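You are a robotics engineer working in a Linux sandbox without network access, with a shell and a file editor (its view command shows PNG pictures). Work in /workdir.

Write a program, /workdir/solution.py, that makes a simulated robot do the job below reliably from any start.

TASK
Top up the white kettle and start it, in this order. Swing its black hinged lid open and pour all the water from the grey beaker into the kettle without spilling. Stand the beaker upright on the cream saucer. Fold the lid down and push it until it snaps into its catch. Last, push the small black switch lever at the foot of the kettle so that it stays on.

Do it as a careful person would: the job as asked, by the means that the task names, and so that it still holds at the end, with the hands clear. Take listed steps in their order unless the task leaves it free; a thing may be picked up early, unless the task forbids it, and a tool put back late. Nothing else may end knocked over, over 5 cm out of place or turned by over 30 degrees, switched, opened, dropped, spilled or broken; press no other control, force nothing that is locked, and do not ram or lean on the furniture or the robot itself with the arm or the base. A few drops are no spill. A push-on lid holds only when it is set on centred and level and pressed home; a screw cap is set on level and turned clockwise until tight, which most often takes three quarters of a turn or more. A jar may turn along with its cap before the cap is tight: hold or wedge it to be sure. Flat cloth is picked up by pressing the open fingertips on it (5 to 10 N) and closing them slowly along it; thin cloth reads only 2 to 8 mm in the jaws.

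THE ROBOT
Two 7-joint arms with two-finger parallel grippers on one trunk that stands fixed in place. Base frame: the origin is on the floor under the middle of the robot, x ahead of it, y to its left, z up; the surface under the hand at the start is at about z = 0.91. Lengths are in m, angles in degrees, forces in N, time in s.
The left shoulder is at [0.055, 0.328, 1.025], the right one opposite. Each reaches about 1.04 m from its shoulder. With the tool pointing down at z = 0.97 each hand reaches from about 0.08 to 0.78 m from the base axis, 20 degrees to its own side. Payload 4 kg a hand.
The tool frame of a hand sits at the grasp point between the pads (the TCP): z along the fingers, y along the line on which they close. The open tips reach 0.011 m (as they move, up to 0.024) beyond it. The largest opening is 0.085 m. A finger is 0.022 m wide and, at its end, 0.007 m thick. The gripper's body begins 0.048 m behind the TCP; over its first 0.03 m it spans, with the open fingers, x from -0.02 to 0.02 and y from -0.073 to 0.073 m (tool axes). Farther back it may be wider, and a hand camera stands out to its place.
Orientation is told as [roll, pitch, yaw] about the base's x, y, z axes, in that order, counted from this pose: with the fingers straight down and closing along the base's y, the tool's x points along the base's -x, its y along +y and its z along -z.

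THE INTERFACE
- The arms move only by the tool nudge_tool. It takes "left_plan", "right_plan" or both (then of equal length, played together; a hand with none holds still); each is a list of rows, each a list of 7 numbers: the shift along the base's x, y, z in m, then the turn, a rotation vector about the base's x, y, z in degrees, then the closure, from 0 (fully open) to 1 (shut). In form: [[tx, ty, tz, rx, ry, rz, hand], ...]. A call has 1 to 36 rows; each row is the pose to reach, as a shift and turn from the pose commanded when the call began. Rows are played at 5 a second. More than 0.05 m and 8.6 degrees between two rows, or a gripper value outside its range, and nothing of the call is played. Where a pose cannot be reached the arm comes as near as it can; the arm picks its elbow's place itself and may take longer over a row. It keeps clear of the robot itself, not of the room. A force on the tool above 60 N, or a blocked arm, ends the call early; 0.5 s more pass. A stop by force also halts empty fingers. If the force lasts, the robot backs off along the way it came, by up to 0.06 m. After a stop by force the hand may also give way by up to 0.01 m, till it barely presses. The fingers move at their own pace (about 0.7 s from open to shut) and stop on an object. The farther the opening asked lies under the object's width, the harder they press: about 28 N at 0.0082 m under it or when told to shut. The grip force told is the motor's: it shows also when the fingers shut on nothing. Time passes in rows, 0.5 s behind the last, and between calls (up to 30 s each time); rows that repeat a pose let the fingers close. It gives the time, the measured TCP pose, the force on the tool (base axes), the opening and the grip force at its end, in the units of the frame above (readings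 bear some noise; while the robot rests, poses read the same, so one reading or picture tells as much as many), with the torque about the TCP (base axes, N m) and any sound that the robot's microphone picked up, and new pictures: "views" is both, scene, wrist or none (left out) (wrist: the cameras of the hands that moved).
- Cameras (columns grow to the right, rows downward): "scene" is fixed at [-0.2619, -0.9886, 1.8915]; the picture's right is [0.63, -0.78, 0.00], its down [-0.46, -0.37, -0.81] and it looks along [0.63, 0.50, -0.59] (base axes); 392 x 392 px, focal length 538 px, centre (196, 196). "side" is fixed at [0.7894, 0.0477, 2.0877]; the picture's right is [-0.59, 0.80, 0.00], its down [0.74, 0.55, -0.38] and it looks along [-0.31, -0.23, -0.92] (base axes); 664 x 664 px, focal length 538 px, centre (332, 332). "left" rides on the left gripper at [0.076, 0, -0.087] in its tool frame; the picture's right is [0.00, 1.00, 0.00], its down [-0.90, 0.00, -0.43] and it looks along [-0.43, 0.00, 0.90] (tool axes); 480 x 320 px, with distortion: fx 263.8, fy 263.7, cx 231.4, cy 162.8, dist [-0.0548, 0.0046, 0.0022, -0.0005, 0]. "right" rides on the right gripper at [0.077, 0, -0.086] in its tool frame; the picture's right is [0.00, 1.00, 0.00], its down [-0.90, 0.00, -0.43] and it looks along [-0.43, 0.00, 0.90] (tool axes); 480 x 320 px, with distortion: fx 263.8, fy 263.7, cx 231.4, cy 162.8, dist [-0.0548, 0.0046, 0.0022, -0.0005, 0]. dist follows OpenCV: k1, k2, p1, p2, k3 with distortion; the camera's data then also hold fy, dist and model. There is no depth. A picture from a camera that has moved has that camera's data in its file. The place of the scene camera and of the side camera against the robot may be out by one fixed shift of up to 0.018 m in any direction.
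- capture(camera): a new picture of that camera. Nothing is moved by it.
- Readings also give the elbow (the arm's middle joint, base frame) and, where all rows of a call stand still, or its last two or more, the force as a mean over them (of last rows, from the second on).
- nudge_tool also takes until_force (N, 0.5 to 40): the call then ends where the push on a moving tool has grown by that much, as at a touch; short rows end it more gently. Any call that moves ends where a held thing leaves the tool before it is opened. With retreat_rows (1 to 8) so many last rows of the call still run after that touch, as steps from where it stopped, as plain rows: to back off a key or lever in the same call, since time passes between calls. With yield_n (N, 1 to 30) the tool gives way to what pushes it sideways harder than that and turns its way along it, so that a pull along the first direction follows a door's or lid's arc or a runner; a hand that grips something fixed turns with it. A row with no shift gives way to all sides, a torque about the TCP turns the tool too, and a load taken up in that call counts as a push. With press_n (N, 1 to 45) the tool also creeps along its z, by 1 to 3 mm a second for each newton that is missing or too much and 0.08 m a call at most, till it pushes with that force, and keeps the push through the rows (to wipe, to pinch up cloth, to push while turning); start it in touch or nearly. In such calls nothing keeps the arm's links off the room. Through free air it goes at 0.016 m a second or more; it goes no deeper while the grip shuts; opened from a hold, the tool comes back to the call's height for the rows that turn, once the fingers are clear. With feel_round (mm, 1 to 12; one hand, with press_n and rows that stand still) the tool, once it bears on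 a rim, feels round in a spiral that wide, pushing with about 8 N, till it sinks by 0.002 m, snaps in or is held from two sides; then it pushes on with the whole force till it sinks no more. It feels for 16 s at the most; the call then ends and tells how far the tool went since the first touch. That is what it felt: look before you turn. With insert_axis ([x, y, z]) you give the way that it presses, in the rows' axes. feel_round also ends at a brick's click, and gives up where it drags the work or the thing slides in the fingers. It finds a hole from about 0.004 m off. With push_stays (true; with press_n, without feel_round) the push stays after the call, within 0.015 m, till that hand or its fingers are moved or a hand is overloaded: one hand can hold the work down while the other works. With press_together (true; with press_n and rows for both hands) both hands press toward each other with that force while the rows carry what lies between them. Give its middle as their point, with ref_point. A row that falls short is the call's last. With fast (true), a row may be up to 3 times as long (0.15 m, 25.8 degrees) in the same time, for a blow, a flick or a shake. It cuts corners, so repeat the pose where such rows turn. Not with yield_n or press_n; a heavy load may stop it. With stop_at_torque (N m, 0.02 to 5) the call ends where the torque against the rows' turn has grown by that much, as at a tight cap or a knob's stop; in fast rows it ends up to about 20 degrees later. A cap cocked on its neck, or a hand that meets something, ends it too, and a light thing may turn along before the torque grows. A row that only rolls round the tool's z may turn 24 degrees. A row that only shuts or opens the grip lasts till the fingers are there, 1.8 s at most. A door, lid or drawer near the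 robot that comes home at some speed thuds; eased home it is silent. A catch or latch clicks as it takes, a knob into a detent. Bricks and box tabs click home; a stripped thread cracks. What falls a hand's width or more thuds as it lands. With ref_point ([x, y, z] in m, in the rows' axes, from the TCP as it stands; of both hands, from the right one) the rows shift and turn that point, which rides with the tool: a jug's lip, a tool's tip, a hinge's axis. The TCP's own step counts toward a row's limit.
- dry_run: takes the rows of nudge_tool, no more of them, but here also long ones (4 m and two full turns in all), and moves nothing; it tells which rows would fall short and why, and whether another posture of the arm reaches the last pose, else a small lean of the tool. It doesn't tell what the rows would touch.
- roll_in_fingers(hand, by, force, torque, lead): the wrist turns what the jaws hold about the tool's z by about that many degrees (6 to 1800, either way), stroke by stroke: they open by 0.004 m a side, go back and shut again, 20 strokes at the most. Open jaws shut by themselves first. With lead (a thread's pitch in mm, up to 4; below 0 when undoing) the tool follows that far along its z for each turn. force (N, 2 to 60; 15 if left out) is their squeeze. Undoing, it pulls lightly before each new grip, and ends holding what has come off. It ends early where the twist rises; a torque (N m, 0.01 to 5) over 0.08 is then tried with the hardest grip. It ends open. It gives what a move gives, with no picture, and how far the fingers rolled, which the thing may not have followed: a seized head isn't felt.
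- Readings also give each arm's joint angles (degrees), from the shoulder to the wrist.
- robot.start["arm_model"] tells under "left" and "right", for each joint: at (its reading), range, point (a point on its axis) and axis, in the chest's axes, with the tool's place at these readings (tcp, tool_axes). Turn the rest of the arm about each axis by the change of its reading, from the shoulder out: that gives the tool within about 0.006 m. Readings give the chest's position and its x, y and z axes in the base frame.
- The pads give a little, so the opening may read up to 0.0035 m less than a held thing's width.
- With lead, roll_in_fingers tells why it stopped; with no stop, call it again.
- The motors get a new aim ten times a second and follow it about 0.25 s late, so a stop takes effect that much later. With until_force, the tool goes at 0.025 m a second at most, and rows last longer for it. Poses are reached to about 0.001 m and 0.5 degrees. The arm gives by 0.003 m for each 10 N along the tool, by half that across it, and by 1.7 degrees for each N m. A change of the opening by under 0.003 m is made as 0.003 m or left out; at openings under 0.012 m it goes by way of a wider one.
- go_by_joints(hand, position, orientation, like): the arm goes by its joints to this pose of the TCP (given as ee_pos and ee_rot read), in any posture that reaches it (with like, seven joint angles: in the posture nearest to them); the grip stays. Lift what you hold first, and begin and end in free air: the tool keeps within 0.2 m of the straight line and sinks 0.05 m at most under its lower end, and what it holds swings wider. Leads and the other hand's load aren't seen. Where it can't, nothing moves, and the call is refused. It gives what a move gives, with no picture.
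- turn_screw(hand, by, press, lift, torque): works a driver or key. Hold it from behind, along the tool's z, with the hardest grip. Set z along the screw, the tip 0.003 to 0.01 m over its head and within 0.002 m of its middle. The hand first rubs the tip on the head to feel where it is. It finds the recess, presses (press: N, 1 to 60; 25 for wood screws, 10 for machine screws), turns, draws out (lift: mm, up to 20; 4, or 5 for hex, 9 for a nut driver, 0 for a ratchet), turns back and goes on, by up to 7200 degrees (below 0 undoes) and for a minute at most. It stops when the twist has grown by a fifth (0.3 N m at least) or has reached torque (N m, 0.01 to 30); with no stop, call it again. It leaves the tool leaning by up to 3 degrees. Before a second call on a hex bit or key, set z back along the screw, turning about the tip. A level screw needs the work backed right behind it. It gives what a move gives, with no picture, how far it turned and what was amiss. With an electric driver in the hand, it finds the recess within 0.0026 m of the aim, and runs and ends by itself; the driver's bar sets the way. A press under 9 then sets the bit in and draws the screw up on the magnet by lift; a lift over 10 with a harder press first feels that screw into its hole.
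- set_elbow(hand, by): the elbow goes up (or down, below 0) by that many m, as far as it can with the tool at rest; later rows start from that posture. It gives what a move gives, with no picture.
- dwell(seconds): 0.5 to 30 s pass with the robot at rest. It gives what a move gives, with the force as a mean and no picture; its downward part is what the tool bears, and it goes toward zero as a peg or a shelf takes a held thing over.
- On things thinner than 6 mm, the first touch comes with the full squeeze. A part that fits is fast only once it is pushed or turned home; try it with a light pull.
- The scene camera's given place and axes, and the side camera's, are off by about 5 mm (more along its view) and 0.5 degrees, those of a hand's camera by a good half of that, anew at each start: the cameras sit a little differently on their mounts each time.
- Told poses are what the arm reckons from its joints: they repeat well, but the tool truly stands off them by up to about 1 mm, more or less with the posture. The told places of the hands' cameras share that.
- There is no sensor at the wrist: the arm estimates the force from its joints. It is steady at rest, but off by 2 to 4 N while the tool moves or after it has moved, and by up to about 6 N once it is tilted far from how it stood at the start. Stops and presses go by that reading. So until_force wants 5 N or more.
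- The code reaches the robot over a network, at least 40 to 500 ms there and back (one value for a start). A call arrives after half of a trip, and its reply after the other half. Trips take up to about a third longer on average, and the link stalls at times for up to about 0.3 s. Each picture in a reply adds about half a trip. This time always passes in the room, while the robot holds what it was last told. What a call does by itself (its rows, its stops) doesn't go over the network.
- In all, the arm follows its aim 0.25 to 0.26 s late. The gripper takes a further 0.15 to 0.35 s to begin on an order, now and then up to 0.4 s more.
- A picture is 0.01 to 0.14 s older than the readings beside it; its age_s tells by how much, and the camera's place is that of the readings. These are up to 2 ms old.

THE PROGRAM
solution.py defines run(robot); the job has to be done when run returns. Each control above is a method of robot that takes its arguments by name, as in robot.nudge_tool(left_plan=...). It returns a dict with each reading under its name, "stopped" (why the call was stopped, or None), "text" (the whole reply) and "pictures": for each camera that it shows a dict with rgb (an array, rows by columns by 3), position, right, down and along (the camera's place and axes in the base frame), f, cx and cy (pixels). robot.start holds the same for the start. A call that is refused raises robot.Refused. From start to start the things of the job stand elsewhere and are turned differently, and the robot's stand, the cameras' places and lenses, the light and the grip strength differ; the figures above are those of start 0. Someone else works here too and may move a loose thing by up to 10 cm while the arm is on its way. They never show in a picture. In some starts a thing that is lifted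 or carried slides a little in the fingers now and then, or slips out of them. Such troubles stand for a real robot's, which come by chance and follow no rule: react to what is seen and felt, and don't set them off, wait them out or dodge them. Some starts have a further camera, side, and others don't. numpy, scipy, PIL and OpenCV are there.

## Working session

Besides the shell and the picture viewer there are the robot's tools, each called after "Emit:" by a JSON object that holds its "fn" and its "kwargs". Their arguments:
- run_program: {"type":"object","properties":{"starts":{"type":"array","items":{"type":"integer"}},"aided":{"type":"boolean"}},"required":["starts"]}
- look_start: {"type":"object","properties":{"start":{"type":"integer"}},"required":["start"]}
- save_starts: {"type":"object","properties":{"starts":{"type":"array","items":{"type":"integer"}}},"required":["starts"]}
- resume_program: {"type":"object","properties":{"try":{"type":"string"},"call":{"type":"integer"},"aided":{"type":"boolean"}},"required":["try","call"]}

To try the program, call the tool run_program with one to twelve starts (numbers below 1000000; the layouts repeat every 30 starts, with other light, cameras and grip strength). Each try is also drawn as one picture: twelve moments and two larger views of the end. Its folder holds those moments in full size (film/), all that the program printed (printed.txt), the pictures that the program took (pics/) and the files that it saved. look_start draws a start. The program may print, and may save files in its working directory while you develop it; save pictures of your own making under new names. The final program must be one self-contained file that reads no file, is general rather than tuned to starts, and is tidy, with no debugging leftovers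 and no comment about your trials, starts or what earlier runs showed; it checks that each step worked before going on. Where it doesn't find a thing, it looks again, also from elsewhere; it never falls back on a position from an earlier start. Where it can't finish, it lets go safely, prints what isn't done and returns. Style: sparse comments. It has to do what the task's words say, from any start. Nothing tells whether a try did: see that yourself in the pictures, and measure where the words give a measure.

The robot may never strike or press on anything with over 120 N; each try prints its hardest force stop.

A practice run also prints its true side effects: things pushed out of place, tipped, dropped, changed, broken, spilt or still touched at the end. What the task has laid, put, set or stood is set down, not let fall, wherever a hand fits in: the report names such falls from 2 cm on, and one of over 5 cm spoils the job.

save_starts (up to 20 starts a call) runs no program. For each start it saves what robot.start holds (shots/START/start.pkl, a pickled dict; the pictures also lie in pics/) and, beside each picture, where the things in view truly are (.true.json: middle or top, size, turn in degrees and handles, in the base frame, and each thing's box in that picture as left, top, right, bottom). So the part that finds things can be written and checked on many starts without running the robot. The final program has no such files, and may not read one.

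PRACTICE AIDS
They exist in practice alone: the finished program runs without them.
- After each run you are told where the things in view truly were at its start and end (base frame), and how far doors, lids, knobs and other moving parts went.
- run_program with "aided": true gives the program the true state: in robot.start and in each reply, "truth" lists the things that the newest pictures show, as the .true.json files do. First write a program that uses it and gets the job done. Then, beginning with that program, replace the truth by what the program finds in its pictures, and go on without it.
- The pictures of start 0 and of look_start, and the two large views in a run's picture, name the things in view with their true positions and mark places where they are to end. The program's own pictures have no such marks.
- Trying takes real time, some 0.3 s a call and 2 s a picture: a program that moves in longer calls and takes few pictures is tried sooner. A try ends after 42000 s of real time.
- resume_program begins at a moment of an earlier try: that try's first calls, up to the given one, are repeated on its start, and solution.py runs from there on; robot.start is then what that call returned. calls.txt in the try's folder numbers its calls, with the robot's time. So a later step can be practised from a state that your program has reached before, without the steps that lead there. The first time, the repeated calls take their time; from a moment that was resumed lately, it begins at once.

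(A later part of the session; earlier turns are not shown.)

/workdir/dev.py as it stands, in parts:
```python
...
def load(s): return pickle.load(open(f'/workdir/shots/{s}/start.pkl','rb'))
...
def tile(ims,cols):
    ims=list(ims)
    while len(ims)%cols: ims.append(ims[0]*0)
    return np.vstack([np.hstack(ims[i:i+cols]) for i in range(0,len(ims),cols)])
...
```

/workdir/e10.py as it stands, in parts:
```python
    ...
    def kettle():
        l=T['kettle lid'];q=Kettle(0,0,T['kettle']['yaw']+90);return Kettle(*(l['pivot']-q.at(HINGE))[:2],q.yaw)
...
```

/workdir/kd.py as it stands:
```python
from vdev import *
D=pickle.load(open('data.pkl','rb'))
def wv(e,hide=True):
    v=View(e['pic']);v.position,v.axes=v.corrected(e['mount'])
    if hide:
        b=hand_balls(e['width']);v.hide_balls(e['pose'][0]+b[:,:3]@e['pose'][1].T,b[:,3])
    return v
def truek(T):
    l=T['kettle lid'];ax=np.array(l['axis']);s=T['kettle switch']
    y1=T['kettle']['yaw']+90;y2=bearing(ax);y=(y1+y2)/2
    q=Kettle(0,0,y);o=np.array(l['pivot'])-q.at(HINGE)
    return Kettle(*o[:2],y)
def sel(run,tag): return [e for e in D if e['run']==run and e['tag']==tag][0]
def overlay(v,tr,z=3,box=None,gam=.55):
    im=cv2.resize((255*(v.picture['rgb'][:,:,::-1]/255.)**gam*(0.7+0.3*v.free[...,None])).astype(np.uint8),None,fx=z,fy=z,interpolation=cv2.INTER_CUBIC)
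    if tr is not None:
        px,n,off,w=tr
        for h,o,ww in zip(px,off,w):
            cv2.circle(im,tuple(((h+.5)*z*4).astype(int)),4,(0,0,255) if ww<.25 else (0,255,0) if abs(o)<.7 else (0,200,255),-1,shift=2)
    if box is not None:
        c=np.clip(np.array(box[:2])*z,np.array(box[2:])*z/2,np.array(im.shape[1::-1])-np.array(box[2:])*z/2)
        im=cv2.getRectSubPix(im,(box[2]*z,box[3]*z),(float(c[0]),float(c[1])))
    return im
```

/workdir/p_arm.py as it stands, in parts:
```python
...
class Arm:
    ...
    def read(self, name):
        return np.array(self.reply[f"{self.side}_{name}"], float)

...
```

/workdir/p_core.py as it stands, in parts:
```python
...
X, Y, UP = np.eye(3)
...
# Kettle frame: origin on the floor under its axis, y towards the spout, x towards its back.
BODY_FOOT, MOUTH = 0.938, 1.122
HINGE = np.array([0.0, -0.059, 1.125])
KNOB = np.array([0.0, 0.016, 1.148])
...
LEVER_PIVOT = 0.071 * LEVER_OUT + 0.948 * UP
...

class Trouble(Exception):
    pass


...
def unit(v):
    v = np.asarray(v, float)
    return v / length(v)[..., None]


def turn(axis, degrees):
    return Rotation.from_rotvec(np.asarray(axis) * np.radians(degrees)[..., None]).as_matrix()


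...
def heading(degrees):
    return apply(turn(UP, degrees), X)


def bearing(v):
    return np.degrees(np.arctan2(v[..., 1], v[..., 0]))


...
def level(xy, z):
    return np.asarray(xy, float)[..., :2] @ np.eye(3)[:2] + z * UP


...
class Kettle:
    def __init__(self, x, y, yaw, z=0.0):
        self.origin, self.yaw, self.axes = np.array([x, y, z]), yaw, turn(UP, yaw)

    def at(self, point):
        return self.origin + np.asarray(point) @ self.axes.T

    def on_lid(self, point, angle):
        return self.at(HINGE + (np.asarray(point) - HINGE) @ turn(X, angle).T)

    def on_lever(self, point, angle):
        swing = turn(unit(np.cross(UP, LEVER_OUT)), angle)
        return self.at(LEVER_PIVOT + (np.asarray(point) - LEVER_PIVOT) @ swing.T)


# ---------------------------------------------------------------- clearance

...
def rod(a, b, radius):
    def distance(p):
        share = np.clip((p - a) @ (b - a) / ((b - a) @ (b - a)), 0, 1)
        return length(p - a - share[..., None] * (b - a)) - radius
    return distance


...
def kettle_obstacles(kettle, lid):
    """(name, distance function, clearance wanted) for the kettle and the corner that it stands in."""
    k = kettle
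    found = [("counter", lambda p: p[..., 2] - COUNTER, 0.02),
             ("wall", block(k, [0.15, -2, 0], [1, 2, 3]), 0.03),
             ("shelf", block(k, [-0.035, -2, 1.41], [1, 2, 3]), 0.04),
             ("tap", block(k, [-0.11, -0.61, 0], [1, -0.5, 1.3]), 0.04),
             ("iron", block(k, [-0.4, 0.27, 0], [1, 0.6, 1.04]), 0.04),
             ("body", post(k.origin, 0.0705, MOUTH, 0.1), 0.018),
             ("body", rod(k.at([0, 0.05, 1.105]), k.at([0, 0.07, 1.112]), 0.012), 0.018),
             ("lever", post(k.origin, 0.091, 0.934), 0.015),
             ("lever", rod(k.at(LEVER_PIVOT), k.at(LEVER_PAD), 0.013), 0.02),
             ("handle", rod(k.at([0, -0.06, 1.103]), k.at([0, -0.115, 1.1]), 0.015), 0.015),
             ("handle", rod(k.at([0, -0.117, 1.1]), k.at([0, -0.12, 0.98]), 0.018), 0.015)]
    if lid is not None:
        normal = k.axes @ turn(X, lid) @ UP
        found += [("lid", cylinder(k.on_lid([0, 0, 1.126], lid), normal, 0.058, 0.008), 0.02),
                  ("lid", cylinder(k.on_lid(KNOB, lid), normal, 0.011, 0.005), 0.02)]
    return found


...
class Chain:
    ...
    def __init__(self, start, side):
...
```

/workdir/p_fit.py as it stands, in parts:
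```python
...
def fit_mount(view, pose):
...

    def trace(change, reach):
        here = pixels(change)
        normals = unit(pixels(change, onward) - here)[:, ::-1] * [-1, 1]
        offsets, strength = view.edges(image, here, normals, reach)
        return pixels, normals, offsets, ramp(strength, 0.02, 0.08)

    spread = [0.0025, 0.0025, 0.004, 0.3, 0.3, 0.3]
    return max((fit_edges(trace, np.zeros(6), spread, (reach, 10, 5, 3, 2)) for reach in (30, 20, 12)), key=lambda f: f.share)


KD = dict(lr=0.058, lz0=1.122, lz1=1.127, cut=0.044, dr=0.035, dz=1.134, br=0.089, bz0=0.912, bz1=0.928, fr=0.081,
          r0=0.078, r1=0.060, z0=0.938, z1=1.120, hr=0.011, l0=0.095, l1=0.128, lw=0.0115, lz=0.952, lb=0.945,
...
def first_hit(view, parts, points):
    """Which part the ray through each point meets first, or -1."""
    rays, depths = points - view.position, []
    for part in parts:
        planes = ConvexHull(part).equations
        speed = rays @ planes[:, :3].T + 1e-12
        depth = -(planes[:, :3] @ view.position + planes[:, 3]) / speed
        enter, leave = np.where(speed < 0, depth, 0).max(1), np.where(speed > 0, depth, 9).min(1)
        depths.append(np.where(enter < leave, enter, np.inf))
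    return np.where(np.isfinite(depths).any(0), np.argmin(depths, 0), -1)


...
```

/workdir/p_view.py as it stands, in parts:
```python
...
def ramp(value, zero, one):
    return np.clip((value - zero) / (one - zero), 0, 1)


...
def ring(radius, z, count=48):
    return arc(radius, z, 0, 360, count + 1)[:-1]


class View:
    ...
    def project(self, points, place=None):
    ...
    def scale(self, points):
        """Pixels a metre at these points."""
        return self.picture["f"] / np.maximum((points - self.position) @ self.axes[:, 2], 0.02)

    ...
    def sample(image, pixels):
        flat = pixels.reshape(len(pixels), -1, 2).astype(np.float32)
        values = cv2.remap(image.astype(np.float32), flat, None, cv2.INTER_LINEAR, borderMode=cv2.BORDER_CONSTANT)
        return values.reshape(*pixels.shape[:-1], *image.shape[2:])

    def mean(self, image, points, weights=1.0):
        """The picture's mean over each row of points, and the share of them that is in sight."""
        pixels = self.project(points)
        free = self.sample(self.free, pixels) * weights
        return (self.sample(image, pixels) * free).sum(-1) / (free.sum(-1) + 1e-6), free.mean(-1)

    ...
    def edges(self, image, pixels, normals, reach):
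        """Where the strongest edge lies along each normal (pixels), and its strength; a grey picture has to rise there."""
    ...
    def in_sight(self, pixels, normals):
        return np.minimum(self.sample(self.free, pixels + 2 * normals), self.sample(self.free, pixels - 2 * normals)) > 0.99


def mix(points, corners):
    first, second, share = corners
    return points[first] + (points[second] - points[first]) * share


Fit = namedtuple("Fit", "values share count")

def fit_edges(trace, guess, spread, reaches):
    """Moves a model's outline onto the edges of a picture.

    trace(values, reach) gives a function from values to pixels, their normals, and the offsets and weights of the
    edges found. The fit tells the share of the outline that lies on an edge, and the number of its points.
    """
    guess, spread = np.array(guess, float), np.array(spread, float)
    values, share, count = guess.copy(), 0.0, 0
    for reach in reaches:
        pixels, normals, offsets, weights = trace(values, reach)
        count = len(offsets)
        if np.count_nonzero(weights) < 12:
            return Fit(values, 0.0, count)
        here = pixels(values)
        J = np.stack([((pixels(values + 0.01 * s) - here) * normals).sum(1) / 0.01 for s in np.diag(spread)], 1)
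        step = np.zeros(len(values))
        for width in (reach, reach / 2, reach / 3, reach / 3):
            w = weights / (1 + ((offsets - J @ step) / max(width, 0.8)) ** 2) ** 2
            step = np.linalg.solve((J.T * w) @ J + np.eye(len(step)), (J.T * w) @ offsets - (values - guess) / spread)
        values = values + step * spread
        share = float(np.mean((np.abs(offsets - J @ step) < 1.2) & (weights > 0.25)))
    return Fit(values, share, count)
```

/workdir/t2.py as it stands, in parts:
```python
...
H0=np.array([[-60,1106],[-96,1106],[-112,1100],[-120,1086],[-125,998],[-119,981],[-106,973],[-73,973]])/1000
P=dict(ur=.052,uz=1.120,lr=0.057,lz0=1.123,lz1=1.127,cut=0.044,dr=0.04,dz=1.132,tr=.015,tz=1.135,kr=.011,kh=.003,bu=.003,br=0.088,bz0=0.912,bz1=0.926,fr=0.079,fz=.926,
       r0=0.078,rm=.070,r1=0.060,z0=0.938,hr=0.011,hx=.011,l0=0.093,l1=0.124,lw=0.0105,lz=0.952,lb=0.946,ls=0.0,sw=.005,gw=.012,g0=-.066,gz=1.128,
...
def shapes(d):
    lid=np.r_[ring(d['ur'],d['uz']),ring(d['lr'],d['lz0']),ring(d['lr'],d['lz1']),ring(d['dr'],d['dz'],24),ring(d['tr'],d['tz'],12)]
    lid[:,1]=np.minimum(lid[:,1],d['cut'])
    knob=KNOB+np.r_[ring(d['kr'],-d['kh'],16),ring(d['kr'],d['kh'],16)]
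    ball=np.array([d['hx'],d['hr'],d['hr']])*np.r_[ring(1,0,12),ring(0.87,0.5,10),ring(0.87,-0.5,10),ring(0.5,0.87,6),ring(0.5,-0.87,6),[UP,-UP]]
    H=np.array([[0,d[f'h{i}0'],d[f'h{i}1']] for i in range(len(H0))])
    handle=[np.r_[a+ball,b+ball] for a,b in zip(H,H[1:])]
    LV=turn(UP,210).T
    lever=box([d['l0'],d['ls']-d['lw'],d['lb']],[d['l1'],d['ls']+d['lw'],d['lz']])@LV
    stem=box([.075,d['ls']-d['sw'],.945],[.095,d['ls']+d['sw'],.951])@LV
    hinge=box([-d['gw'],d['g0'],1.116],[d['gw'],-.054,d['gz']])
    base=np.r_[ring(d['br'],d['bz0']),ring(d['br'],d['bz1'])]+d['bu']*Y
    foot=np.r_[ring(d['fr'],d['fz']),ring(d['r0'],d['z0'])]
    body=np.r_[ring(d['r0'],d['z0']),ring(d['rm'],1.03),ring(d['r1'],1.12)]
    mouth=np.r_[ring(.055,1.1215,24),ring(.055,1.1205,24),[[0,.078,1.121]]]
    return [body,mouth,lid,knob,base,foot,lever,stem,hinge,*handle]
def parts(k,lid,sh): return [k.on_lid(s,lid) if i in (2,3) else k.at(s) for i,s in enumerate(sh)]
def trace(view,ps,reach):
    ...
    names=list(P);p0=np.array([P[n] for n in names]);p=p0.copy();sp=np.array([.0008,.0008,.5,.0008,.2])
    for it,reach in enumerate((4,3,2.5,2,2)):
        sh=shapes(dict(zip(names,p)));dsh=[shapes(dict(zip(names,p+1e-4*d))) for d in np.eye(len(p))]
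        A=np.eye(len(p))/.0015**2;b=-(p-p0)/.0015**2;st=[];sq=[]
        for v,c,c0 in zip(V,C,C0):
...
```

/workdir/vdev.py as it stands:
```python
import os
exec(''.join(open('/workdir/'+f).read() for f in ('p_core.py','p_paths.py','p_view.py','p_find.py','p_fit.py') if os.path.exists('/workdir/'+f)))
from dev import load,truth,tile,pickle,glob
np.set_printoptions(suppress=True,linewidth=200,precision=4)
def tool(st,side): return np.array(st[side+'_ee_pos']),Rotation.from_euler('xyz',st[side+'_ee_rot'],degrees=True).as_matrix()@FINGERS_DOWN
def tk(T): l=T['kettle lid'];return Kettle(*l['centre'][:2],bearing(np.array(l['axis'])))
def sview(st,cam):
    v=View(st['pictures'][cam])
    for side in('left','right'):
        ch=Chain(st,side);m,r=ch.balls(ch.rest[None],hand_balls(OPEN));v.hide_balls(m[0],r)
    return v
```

```bash
cd /workdir && export OMP_NUM_THREADS=1 OPENBLAS_NUM_THREADS=1 && cat > t3.py <<'E'
from t2 import *
import sys
sh=shapes(pickle.load(open('kshape.pkl','rb')))
def fitk(v,c,sp=(.01,.01,4,.003,3),reaches=(6,4,3,2)):
    def tr(c,reach):
        f=lambda c:parts(Kettle(*c[:4]),c[4],sh)
        t=trace(v,f(c),reach)
        if t is None: return None,None,np.zeros(0),np.zeros(0)
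        return (lambda c:t[0](f(c))),*t[1:4]
    return fit_edges(tr,c,sp,reaches),tr
ims=[];R={}
for e in D:
    if e['tag'] not in('far','ajar','preknob','back','open','far2','preknob2','closed','far3','prelever','away','prepry','rel') or e['T']['kettle']['tilt']>0: continue
    k=truek(e['T']);c=np.r_[k.origin[:2],k.yaw,0,e['T']['kettle lid']['now']];v=wv(e)
    f,tr=fitk(v,c);d=f.values-c;d=np.r_[(level(d[:2],0)@k.axes)[:2]*1000,d[2],d[3]*1000,d[4]]
    R.setdefault(e['tag'],[]).append(np.r_[d,f.share,f.count])
    if (e['run'],e['tag']) in [('013_start3','far'),('013_start15','ajar'),('013_start20','open'),('013_start20','far2'),('009_start9','far3'),('009_start14','prelever')]:
        t=tr(f.values,3);ims.append(overlay(v,(t[0](f.values),*t[1:]),3,(*v.project(k.at([0,-.02,1.05])),220,220)))
for t,r in R.items(): r=np.array(r);print(t,len(r),r.mean(0).round(2),r.std(0).round(2),'maxlid',np.abs(r[:,4]).max().round(1))
cv2.imwrite('v/a.png',tile(ims,3))
E
time python t3.py
```

```text
far 12 [ -0.93   1.45   0.31   0.5   -0.04   0.89 332.08] [ 0.75  1.37  0.2   0.58  0.34  0.03 17.92] maxlid 0.6
preknob 12 [ -1.66   1.92   0.49   1.27   0.46   0.79 247.17] [ 1.2   1.27  0.33  1.31  0.37  0.03 35.93] maxlid 1.1
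back 12 [ -0.19   1.6    0.55  -0.22   1.25   0.81 297.25] [ 1.02  2.26  0.76  0.71  1.89  0.06 30.25] maxlid 5.2
away 8 [  0.11   1.01  -0.2   -0.05   0.38   0.73 210.75] [  1.14   0.92   0.41   0.85   0.35   0.29 113.05] maxlid 0.9
far2 12 [ -0.18   1.48   0.82  -0.49   1.4    0.75 264.42] [ 0.95  1.99  0.83  1.34  1.72  0.23 84.13] maxlid 5.0
preknob2 12 [ -1.14  -1.24   0.06   1.28  -0.48   0.76 206.92] [ 1.1   1.75  0.47  1.65  2.1   0.24 68.83] maxlid 5.7
rel 12 [ -1.41   2.38   0.2    2.49  -0.48   0.79 235.33] [ 1.54  1.14  0.69  1.37  0.98  0.08 46.28] maxlid 2.5
closed 12 [ -0.93   1.62   0.34   1.16   0.02   0.85 319.92] [ 0.65  1.09  0.25  0.74  0.41  0.06 19.31] maxlid 0.9
far3 8 [ -0.7    1.28   0.03   1.72  -0.78   0.83 303.5 ] [0.73 0.78 0.35 0.95 1.01 0.07 7.11] maxlid 2.1
prelever 8 [  0.84   0.7   -0.47  -0.66   0.     0.67 259.12] [ 1.62  0.93  0.47  1.12  0.    0.04 19.39] maxlid 0.0
prepry 4 [-2.68 -3.95 -1.07  0.52  2.59  0.92 28.5 ] [2.4  1.1  1.08 0.59 0.52 0.07 6.06] maxlid 3.4
ajar 4 [ -0.92   1.86   0.48   1.14   0.02   0.82 317.5 ] [ 1.32  1.63  0.17  0.89  0.25  0.05 10.5 ] maxlid 0.5
open 4 [ -0.35   1.37   0.29   0.51   0.67   0.83 298.75] [ 1.03  1.57  0.2   0.89  0.11  0.05 10.43] maxlid 0.8
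real	0m18.677s
user	0m16.932s
sys	0m1.740s
```

View /workdir/v/a.png

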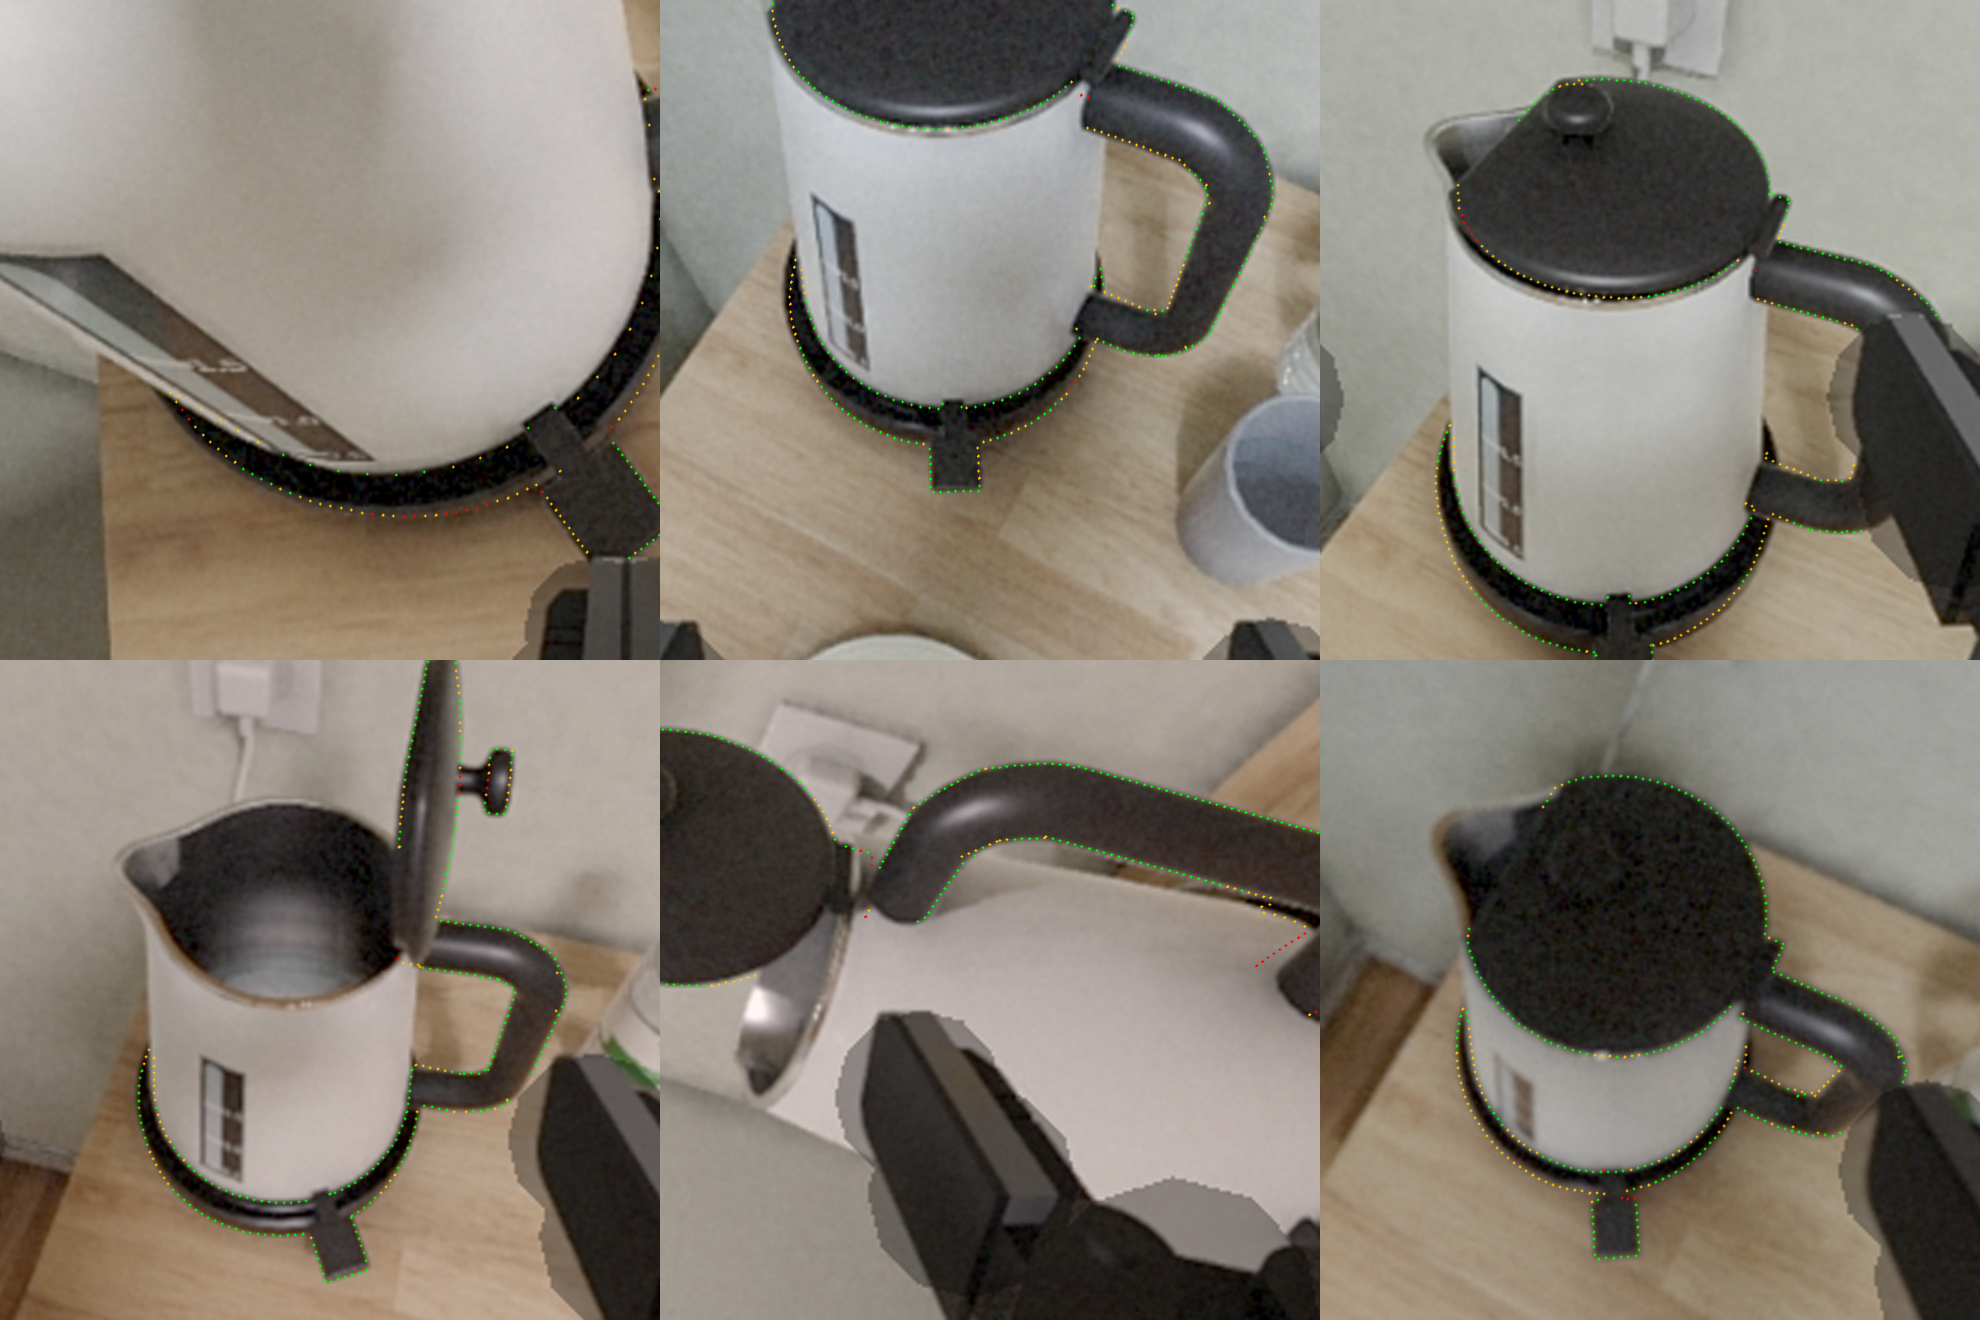

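```bash
cd /workdir && export OMP_NUM_THREADS=1 OPENBLAS_NUM_THREADS=1 && python - <<'E'
s=open('t2.py').read()
s=s.replace("bu=.003,","bu=.003,ku=.002,lu=.002,nu=0.,nz=0.,")
s=s.replace("    lid[:,1]=np.minimum","    lid+=d['lu']*Y\n    lid[:,1]=np.minimum")
s=s.replace("knob=KNOB+","knob=KNOB+d['nu']*Y+d['nz']*UP+")
s=s.replace("foot=np.r_","foot=d['ku']*Y+np.r_").replace("body=np.r_","body=d['ku']*Y+np.r_")
s=s.replace("A=np.eye(len(p))/.0015**2;b=-(p-p0)/.0015**2","A=np.eye(len(p))/.003**2;b=-(p-p0)/.003**2").replace("(4,3,2.5,2,2)","(4,3,3,2.5,2.5,2,2)")
open('t2.py','w').write(s)
E
python t2.py; python t3.py
```

```text
68
0 0.35741889989417996
1 0.6375564006666458
2 0.7041643067469375
3 0.7327634959541942
4 0.7385841241742542
5 0.7568167107339827
6 0.7515066895233833
{'ur': 0.0536, 'uz': 1.1194, 'lr': 0.0581, 'lz0': 1.1221, 'lz1': 1.127, 'cut': 0.0444, 'dr': 0.0389, 'dz': 1.1317, 'tr': 0.0149, 'tz': 1.1333, 'kr': 0.0109, 'kh': 0.0036, 'bu': 0.0024, 'ku': 0.0021, 'lu': 0.0024, 'nu': -0.0003, 'nz': -0.0003, 'br': 0.0887, 'bz0': 0.9103, 'bz1': 0.9316, 'fr': 0.079, 'fz': 0.926, 'r0': 0.0794, 'rm': 0.0712, 'r1': 0.0605, 'z0': 0.9433, 'hr': 0.011, 'hx': 0.011, 'l0': 0.095, 'l1': 0.1239, 'lw': 0.0121, 'lz': 0.9502, 'lb': 0.9466, 'ls': -0.0019, 'sw': 0.0046, 'gw': 0.014, 'g0': -0.0616, 'gz': 1.1275, 'h00': -0.0584, 'h01': 1.1041, 'h10': -0.097, 'h11': 1.1072, 'h20': -0.1113, 'h21': 1.0991, 'h30': -0.1193, 'h31': 1.0849, 'h40': -0.1244, 'h41': 0.9961, 'h50': -0.1177, 'h51': 0.9807, 'h60': -0.1063, 'h61': 0.9721, 'h70': -0.0753, 'h71': 0.9639}
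[-0.0001 -0.      0.0461 -0.     -0.0005] [0.0003 0.0008 0.1224 0.0004 0.0202]
far 12 [ -0.19   0.06   0.11  -0.14  -0.2    0.94 333.67] [ 0.63  1.35  0.15  0.88  0.3   0.04 16.54] maxlid 0.7
preknob 12 [ -0.59   0.2    0.18   0.33  -0.16   0.89 246.25] [ 0.87  1.13  0.28  0.93  0.31  0.05 38.55] maxlid 0.6
back 12 [ -0.07  -0.1    0.01   0.08   0.11   0.9  294.08] [ 0.92  1.47  0.47  0.66  0.51  0.05 27.62] maxlid 1.0
away 8 [  0.07   0.04  -0.1   -0.06   0.25   0.78 212.  ] [  0.48   0.74   0.41   0.45   0.3    0.31 114.05] maxlid 0.8
far2 12 [ -0.13  -0.46   0.05   0.02   0.03   0.84 264.67] [ 0.75  1.25  0.49  0.83  0.47  0.26 84.  ] maxlid 1.0
preknob2 12 [ -0.32  -1.21  -0.16   0.65  -0.5    0.8  208.75] [ 0.74  1.3   0.36  1.3   0.63  0.25 69.46] maxlid 2.1
rel 12 [ -0.67   0.32   0.16   1.05  -0.47   0.82 234.25] [ 1.16  1.06  0.36  1.28  0.4   0.08 45.37] maxlid 1.2
closed 12 [  0.04   0.11   0.1    0.08  -0.16   0.9  321.08] [ 0.53  1.17  0.23  0.94  0.38  0.06 18.05] maxlid 0.9
far3 8 [  0.15   0.32   0.11   0.34  -0.33   0.87 305.75] [0.6  0.77 0.3  0.91 0.8  0.07 5.07] maxlid 1.6
prelever 8 [  0.94   0.1   -0.44  -0.72   0.     0.79 257.38] [ 1.35  0.92  0.39  1.29  0.    0.04 17.25] maxlid 0.0
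prepry 4 [-0.17 -0.72  0.89 -0.04  0.48  0.68 22.75] [ 1.08  1.07  0.4   0.42  0.27  0.4  14.17] maxlid 0.8
ajar 4 [  0.05   0.43   0.15   0.04  -0.32   0.89 317.  ] [1.22 1.74 0.11 1.05 0.57 0.06 9.87] maxlid 0.8
open 4 [  0.03   0.33   0.17   0.17   0.18   0.86 302.75] [0.83 1.64 0.29 1.07 0.43 0.06 9.26] maxlid 0.6
```

```bash
cd /workdir && export OMP_NUM_THREADS=1 OPENBLAS_NUM_THREADS=1 && python - <<'E'
s=open('p_core.py').read()
a=s.index('BODY_FOOT, MOUTH');b=s.index('class Trouble')
s=s[:a]+'''BODY_FOOT, MOUTH = 0.943, 1.122
HINGE = np.array([0.0, -0.0613, 1.125])
KNOB = np.array([0.0, 0.0135, 1.148])
LID_AJAR, LID_OPEN = 3.0, 82.0
LEVER_OUT = np.array([-0.866, -0.5, 0.0])
LEVER_PAD = 0.116 * LEVER_OUT + 0.951 * UP
HANDLE = np.array([[0, -0.061, 1.104], [0, -0.099, 1.107], [0, -0.114, 1.099], [0, -0.122, 1.085],
                   [0, -0.127, 0.996], [0, -0.120, 0.981], [0, -0.109, 0.972], [0, -0.078, 0.964]])


'''+s[b:]
a=s.index('    def on_lever');b=s.index('# ---------------------------------------------------------------- clearance')
s=s[:a].rstrip()+'\n\n\n'+s[b:]
s=s.replace('rod(k.at(LEVER_PIVOT), k.at(LEVER_PAD), 0.013)','rod(k.at(LEVER_PAD - 0.04 * LEVER_OUT), k.at(LEVER_PAD), 0.013)')
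s=s.replace('''    def __init__(self, x, y, yaw, z=0.0):
        self.origin, self.yaw, self.axes = np.array([x, y, z]), yaw, turn(UP, yaw)
''','''    def __init__(self, x, y, yaw, z=0.0, lid=0.0):
        self.origin, self.yaw, self.axes, self.lid = np.array([x, y, z]), yaw, turn(UP, yaw), lid
''')
open('p_core.py','w').write(s)
s=open('p_fit.py').read()
s=s[:s.index('KD = dict')]+'''def lathe(*profile, count=40):
    return np.concatenate([ring(radius, z, count) for radius, z in profile])


def box(*spans):
    return np.stack(np.meshgrid(*spans), -1).reshape(-1, 3)


def kettle_shapes():
    """Convex parts: the white body, its mouth, the lid and its knob, and the other black ones."""
    mouth = np.r_[lathe((0.055, 1.1205), (0.055, 1.1215)), [[0, 0.076, 1.121]]]
    lid = lathe((0.0536, 1.1194), (0.058, 1.122), (0.058, 1.127), (0.039, 1.1317), (0.015, 1.1333))
    lid[:, 1] = np.minimum(lid[:, 1], 0.0421)
    ball = 0.011 * lathe(*heading(np.arange(-90.0, 91, 30))[:, :2], count=12)
    along_lever = turn(UP, bearing(LEVER_OUT)).T
    return [lathe((0.0794, BODY_FOOT), (0.0712, 1.03), (0.0605, 1.12)), mouth, lid,
            KNOB + lathe((0.011, -0.0038), (0.011, 0.0034), count=16),
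            lathe((0.0887, 0.9103), (0.0887, 0.9316)), lathe((0.079, 0.926), (0.0794, BODY_FOOT)),
            box((0.096, 0.125), (-0.012, 0.012), (0.9466, 0.9502)) @ along_lever,
            box((0.076, 0.096), (-0.0046, 0.0046), (0.945, 0.951)) @ along_lever,
            box((-0.014, 0.014), (-0.064, -0.056), (1.116, 1.1275)),
            *[np.r_[a + ball, b + ball] for a, b in zip(HANDLE, HANDLE[1:])]]


KETTLE_SHAPES = kettle_shapes()


def kettle_parts(kettle):
    return [kettle.on_lid(s, kettle.lid) if i in (2, 3) else kettle.at(s) for i, s in enumerate(KETTLE_SHAPES)]


def first_hit(view, parts, points):
    """Which part the ray through each point meets first, or -1."""
    rays, depths = points - view.position, []
    for part in parts:
        planes = ConvexHull(part).equations
        speed = rays @ planes[:, :3].T + 1e-12
        depth = -(planes[:, :3] @ view.position + planes[:, 3]) / speed
        enter, leave = np.where(speed < 0, depth, 0).max(1), np.where(speed > 0, depth, 9).min(1)
        depths.append(np.where(enter < leave, enter, np.inf))
    return np.where(np.isfinite(depths).any(0), np.argmin(depths, 0), -1)


def fit_kettle(view, guess, reaches=(10, 6, 4, 3, 2)):
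    """The kettle's place and its lid's angle, from the borders of its black parts."""
    image = np.sqrt(view.light)

    def trace(values, reach):
        parts = kettle_parts(Kettle(*values))
        corners, normals = zip(*[view.outline(part) for part in parts])
        owner = np.concatenate([np.full(len(n), i) for i, n in enumerate(normals)])
        normals = np.concatenate(normals)

        def outline(values):
            return np.concatenate([mix(part, c) for part, c in zip(kettle_parts(Kettle(*values)), corners)])

        points = outline(values)
        aside = (normals @ view.axes[:, :2].T) / view.scale(points)[:, None]
        inner, outer = first_hit(view, parts, np.stack([points - aside, points + 2 * aside]))
        keep = (inner == owner) & ((inner > 1) != (outer > 1)) & (inner != 1) & (outer != 1)
        keep &= view.in_sight(view.project(points), normals)
        normals = (normals * np.where(inner > 1, 1, -1)[:, None])[keep]
        return lambda values: view.project(outline(values)[keep]), normals

    return fit_edges(view, image, trace, [*guess.origin[:2], guess.yaw, 0.0, guess.lid], [0.01, 0.01, 4, 0.001, 3], reaches)
'''
s=s.replace('''        speed = rays @ planes[:, :3].T + 1e-12''','''        speed = rays @ planes[:, :3].T + 1e-12''').replace('np.where(speed < 0, depth, 0).max(1), np.where(speed > 0, depth, 9).min(1)','np.where(speed < 0, depth, 0).max(-1), np.where(speed > 0, depth, 9).min(-1)')
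s=s.replace('''    def trace(change, reach):
        here = pixels(change)
        normals = unit(pixels(change, onward) - here)[:, ::-1] * [-1, 1]
        offsets, strength = view.edges(image, here, normals, reach)
        return pixels, normals, offsets, ramp(strength, 0.02, 0.08)

    spread = [0.0025, 0.0025, 0.004, 0.3, 0.3, 0.3]
    return max((fit_edges(trace, np.zeros(6), spread, (reach, 10, 5, 3, 2)) for reach in (30, 20, 12)), key=lambda f: f.share)''','''    def trace(change):
        return pixels, unit(pixels(change, onward) - pixels(change))[:, ::-1] * [-1, 1]

    spread = [0.0025, 0.0025, 0.004, 0.3, 0.3, 0.3]
    fits = [fit_edges(view, image, trace, np.zeros(6), spread, (reach, 10, 5, 3, 2)) for reach in (30, 20, 12)]
    return max(fits, key=lambda fit: fit.share)''').replace('def trace(values, reach):','def trace(values):')
open('p_fit.py','w').write(s)
s=open('p_view.py').read()
a=s.index('def fit_edges')
s=s[:a]+'''def fit_edges(view, image, trace, guess, spread, reaches):
    """Moves a model's outline onto the edges of a picture.

    trace(values) gives a function from values to the outline's pixels, and their normals. The fit tells the share of
    the outline that lies on an edge, and the number of its points.
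    """
    guess, spread = np.array(guess, float), np.array(spread, float)
    values, share, count = guess.copy(), 0.0, 0
    for reach in reaches:
        pixels, normals = trace(values)
        count = len(normals)
        if count < 15:
            return Fit(values, 0.0, count)
        here = pixels(values)
        offsets, strength = view.edges(image, here, normals, reach)
        weights = ramp(strength, 0.02, 0.08)
        J = np.stack([((pixels(values + 0.01 * s) - here) * normals).sum(1) / 0.01 for s in np.diag(spread)], 1)
        step = np.zeros(len(values))
        for width in (reach, reach / 2, reach / 3, reach / 3):
            w = weights / (1 + ((offsets - J @ step) / max(width, 0.8)) ** 2) ** 2
            step = np.linalg.solve((J.T * w) @ J + np.eye(len(step)), (J.T * w) @ offsets - (values - guess) / spread)
        values = values + step * spread
        share = float(np.mean((np.abs(offsets - J @ step) < 1.2) & (weights > 0.25)))
    return Fit(values, share, count)
'''
open('p_view.py','w').write(s)
E
cat > t4.py <<'E'
from kd import *
import time
R={};rng=np.random.default_rng(0);t0=time.time();n=0
for e in D:
    if e['tag'] not in('far','ajar','back','open','far2','closed','far3','prelever') or e['T']['kettle']['tilt']>0: continue
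    k=truek(e['T']);c=np.r_[k.origin[:2],k.yaw,0,e['T']['kettle lid']['now']];v=wv(e)
    g=c+rng.normal(size=5)*[.005,.005,3,0,1.5]
    f=fit_kettle(v,Kettle(*g));d=f.values-c;d=np.r_[(level(d[:2],0)@k.axes)[:2]*1000,d[2],d[3]*1000,d[4]];n+=1
    R.setdefault(e['tag'],[]).append(np.r_[d,f.share,f.count])
    if np.abs(d[:2]).max()>3 or f.share<.7: print(e['run'],e['tag'],d.round(1),f.share,f.count,((g-c)*[1000,1000,1,1,1]).round())
for t,r in R.items(): r=np.array(r);print(t,len(r),r.mean(0).round(2),r.std(0).round(2),'maxlid',np.abs(r[:,4]).max().round(1))
print((time.time()-t0)/n)
ims=[]
for run in ('009_start1','009_start9','009_start17','009_start24','009_start29','009_start3'):
    for tag in('above','before','grip','over'):
        ims.append(overlay(wv(sel(run,tag),0),None,1,gam=.8))
cv2.imwrite('v/a.png',tile(ims,4))
E
python t4.py
```

```text
009_start15 far2 [-2.   2.8  3.   0.   2.7] 0.0 0 [0. 3. 3. 0. 3.]
009_start3 prelever [ 4.1 -0.7 -1.2 -3.2  2.1] 0.7320754716981132 265 [-2.  1. -4.  0.  2.]
009_start9 prelever [  7.9 -10.2  -6.2   2.3  -1.7] 0.20074349442379183 269 [-6. -9. -3.  0. -2.]
013_start20 far [-0.4  3.1  0.2  0.1 -0.1] 0.9558359621451105 317 [14.  5. -2.  0. -1.]
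013_start20 ajar [-1.   3.2  0.3  0.7 -0.4] 0.9440993788819876 322 [-0.  0. -2.  0.  2.]
013_start20 open [-0.3  3.   0.4  0.5  0.4] 0.9326923076923077 312 [ 1. -5. -3.  0.  1.]
013_start3 far2 [ 2.3 -1.3 -9.8 -1.2  0.3] 0.3079584775086505 289 [-8. 10. -1.  0.  2.]
far 12 [ -0.26   0.09   0.2   -0.08  -0.09   0.94 331.33] [ 0.64  1.35  0.16  0.53  0.35  0.04 17.56] maxlid 1.0
back 12 [  0.04  -0.02  -0.13   0.2    0.07   0.9  295.58] [ 0.96  1.44  0.44  0.64  0.57  0.05 27.73] maxlid 1.2
far2 12 [  0.14  -0.21  -0.67   0.03   0.3    0.79 268.25] [ 1.1   1.55  2.91  0.81  0.87  0.3  85.01] maxlid 2.7
closed 12 [  0.02   0.12   0.18   0.01   0.03   0.89 320.  ] [ 0.49  1.18  0.21  0.52  0.28  0.06 18.74] maxlid 0.6
far3 8 [  0.23   0.57   0.21   0.04  -0.1    0.87 304.38] [0.6  0.77 0.31 0.68 0.8  0.07 6.82] maxlid 1.6
prelever 8 [  1.95  -0.93  -1.1   -0.41   0.65   0.71 257.12] [ 2.51  3.59  1.95  1.47  1.46  0.2  18.52] maxlid 2.5
ajar 4 [  0.02   0.45   0.2    0.12  -0.23   0.89 319.25] [1.13 1.71 0.18 0.63 0.5  0.06 7.92] maxlid 0.8
open 4 [  0.06   0.44   0.24   0.09   0.25   0.86 301.75] [0.89 1.63 0.3  0.52 0.43 0.08 6.1 ] maxlid 0.5
0.14268627762794495
```

View /workdir/v/a.png

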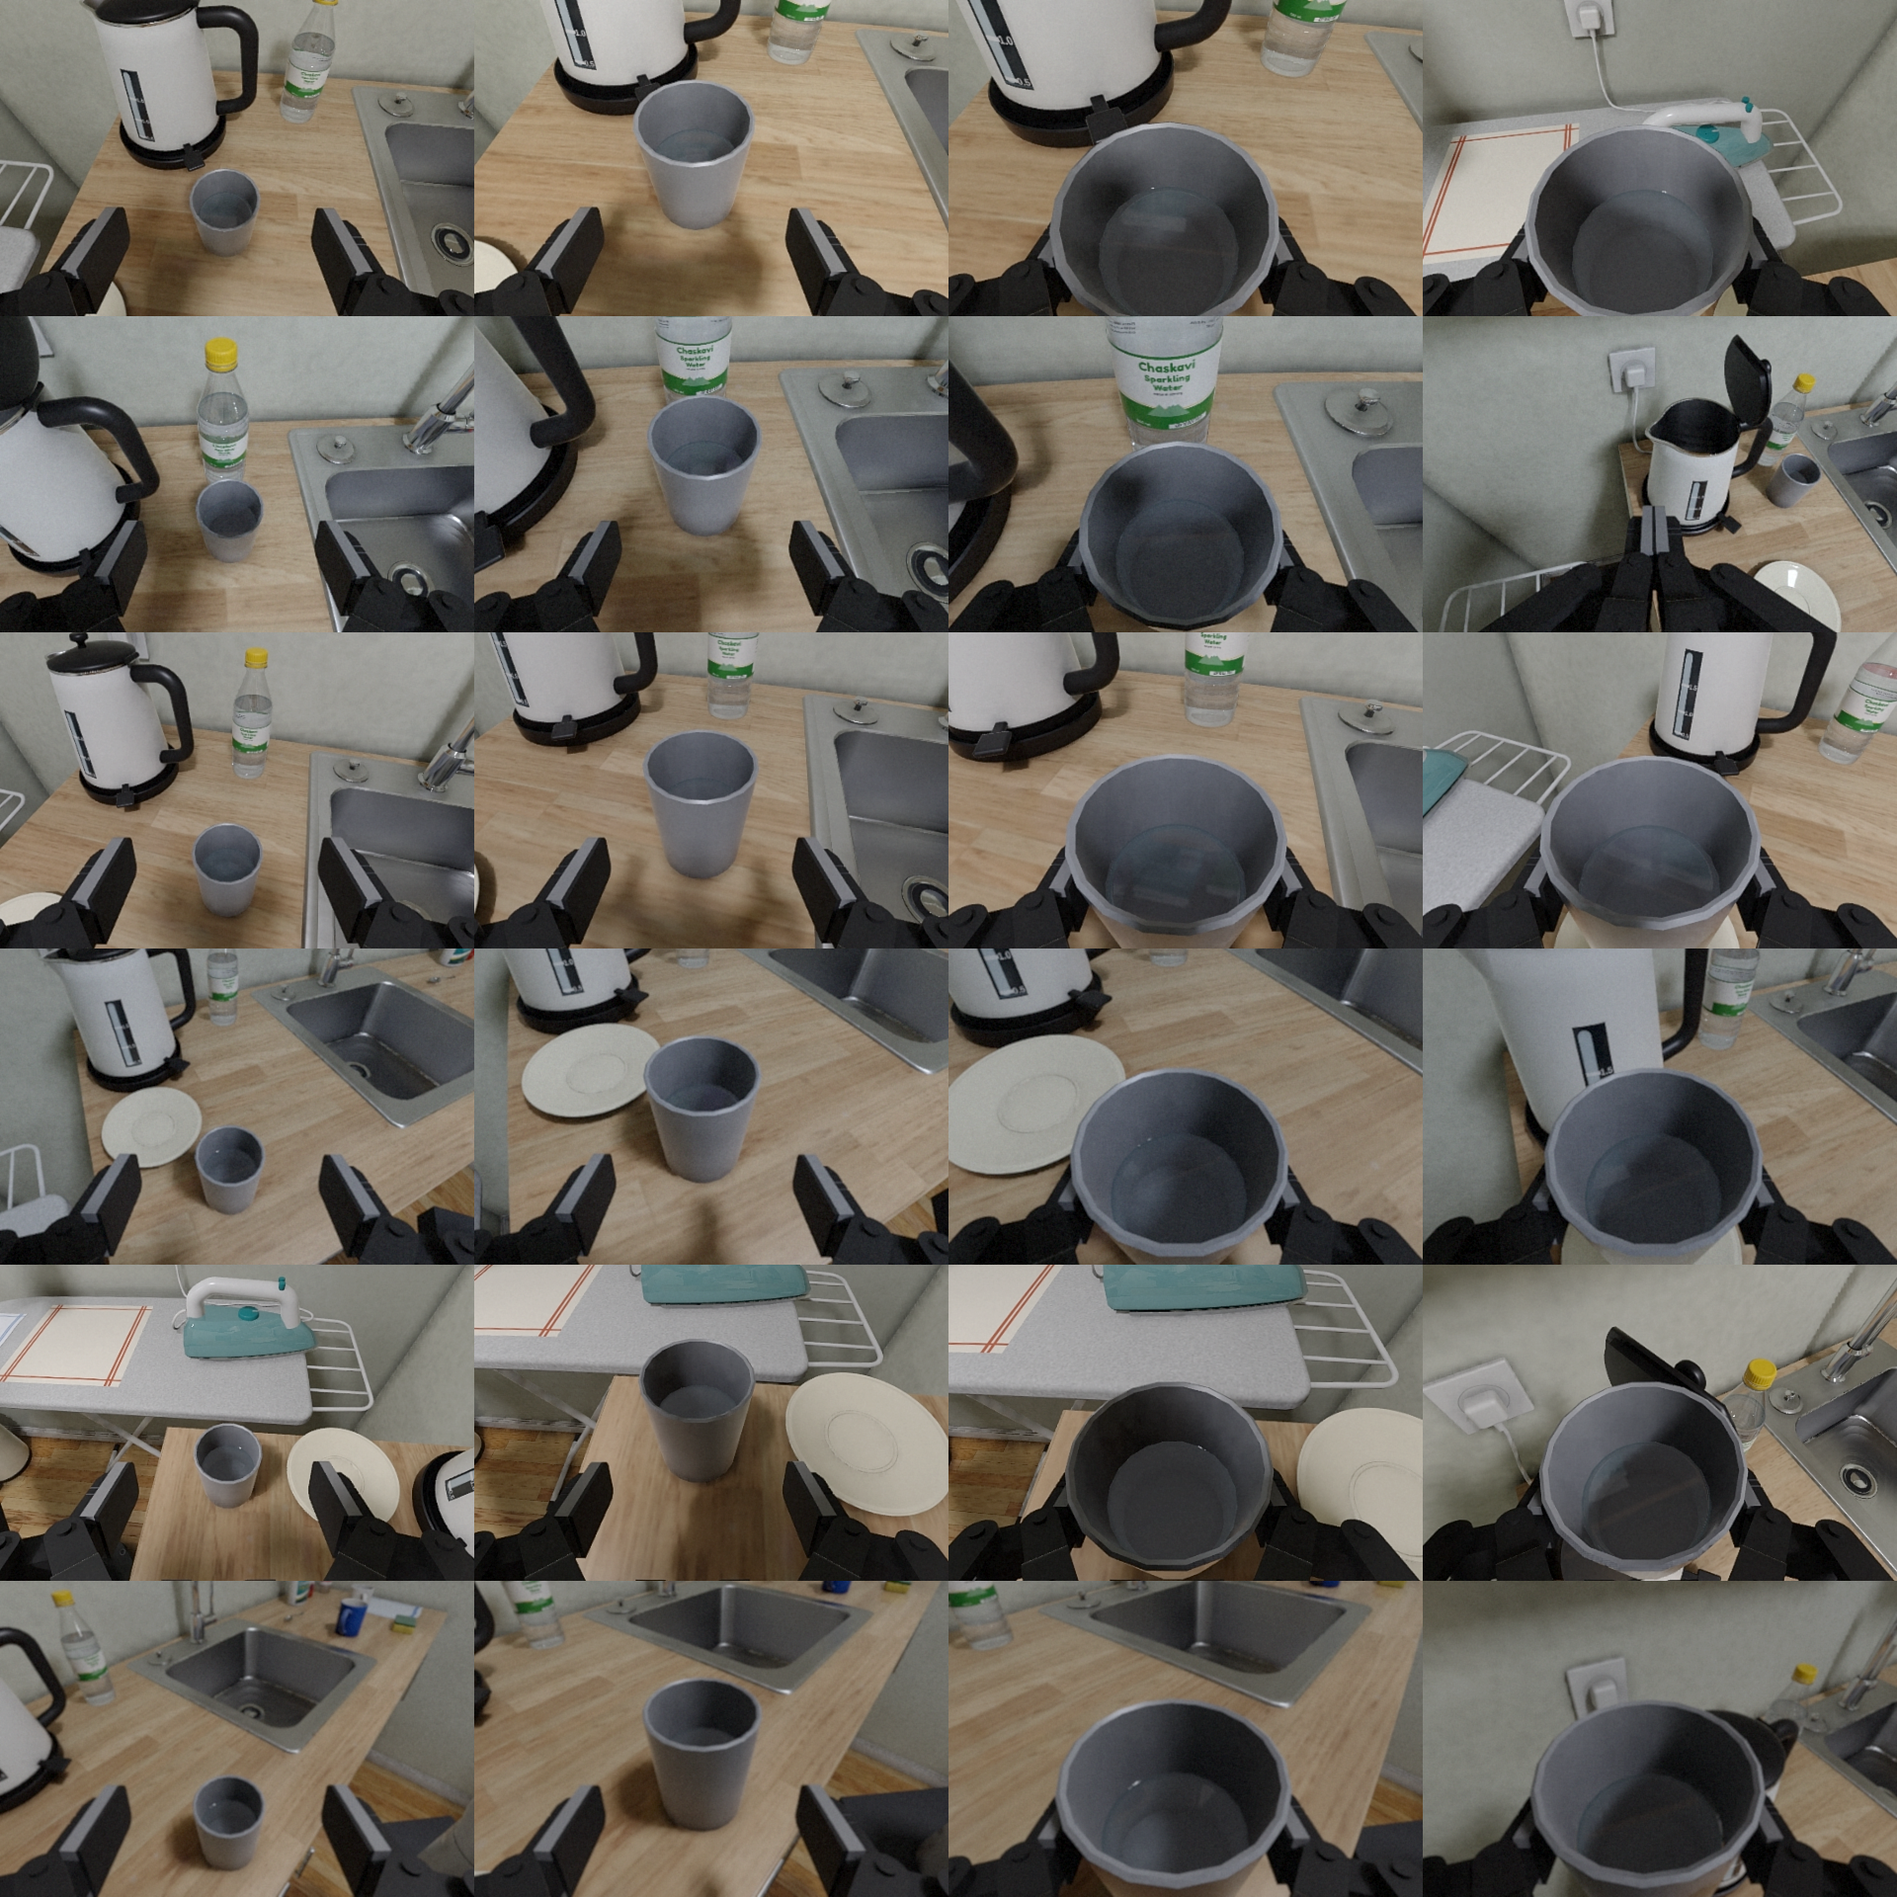

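```bash
cd /workdir && export OMP_NUM_THREADS=1 OPENBLAS_NUM_THREADS=1 && cat > t5.py <<'E'
from kd import *
rows=[]
for run in ('009_start9','009_start14','009_start17','009_start24','009_start29'):
    e=sel(run,'at');v=wv(e,0);c=level(e['T']['ceramic beaker']['centre'],1.005)
    r=np.arange(.026,.044,.0002);a=np.arange(0,360,.25)
    P=c+r[:,None,None]*heading(a)[None]
    rows.append(v.sample(v.rgb,v.project(P)))
for run,tag in (('009_start24','before'),('009_start29','before'),('009_start29','above'),('009_start14','start')):
    e=sel(run,tag);v=wv(e,0);c=level(e['T']['saucer']['centre'],.930)
    r=np.arange(.062,.085,.0002);a=np.arange(0,360,.25)
    P=c+r[:,None,None]*heading(a+bearing(v.position-c))[None]
    rows.append(v.sample(v.rgb,v.project(P)))
im=np.vstack([np.vstack([x,np.zeros((4,1440,3))]) for x in rows])
cv2.imwrite('v/a.png',(255*(im[...,::-1]/255)**.7).astype(np.uint8))
E
python t5.py
```

```text
(no output)
```

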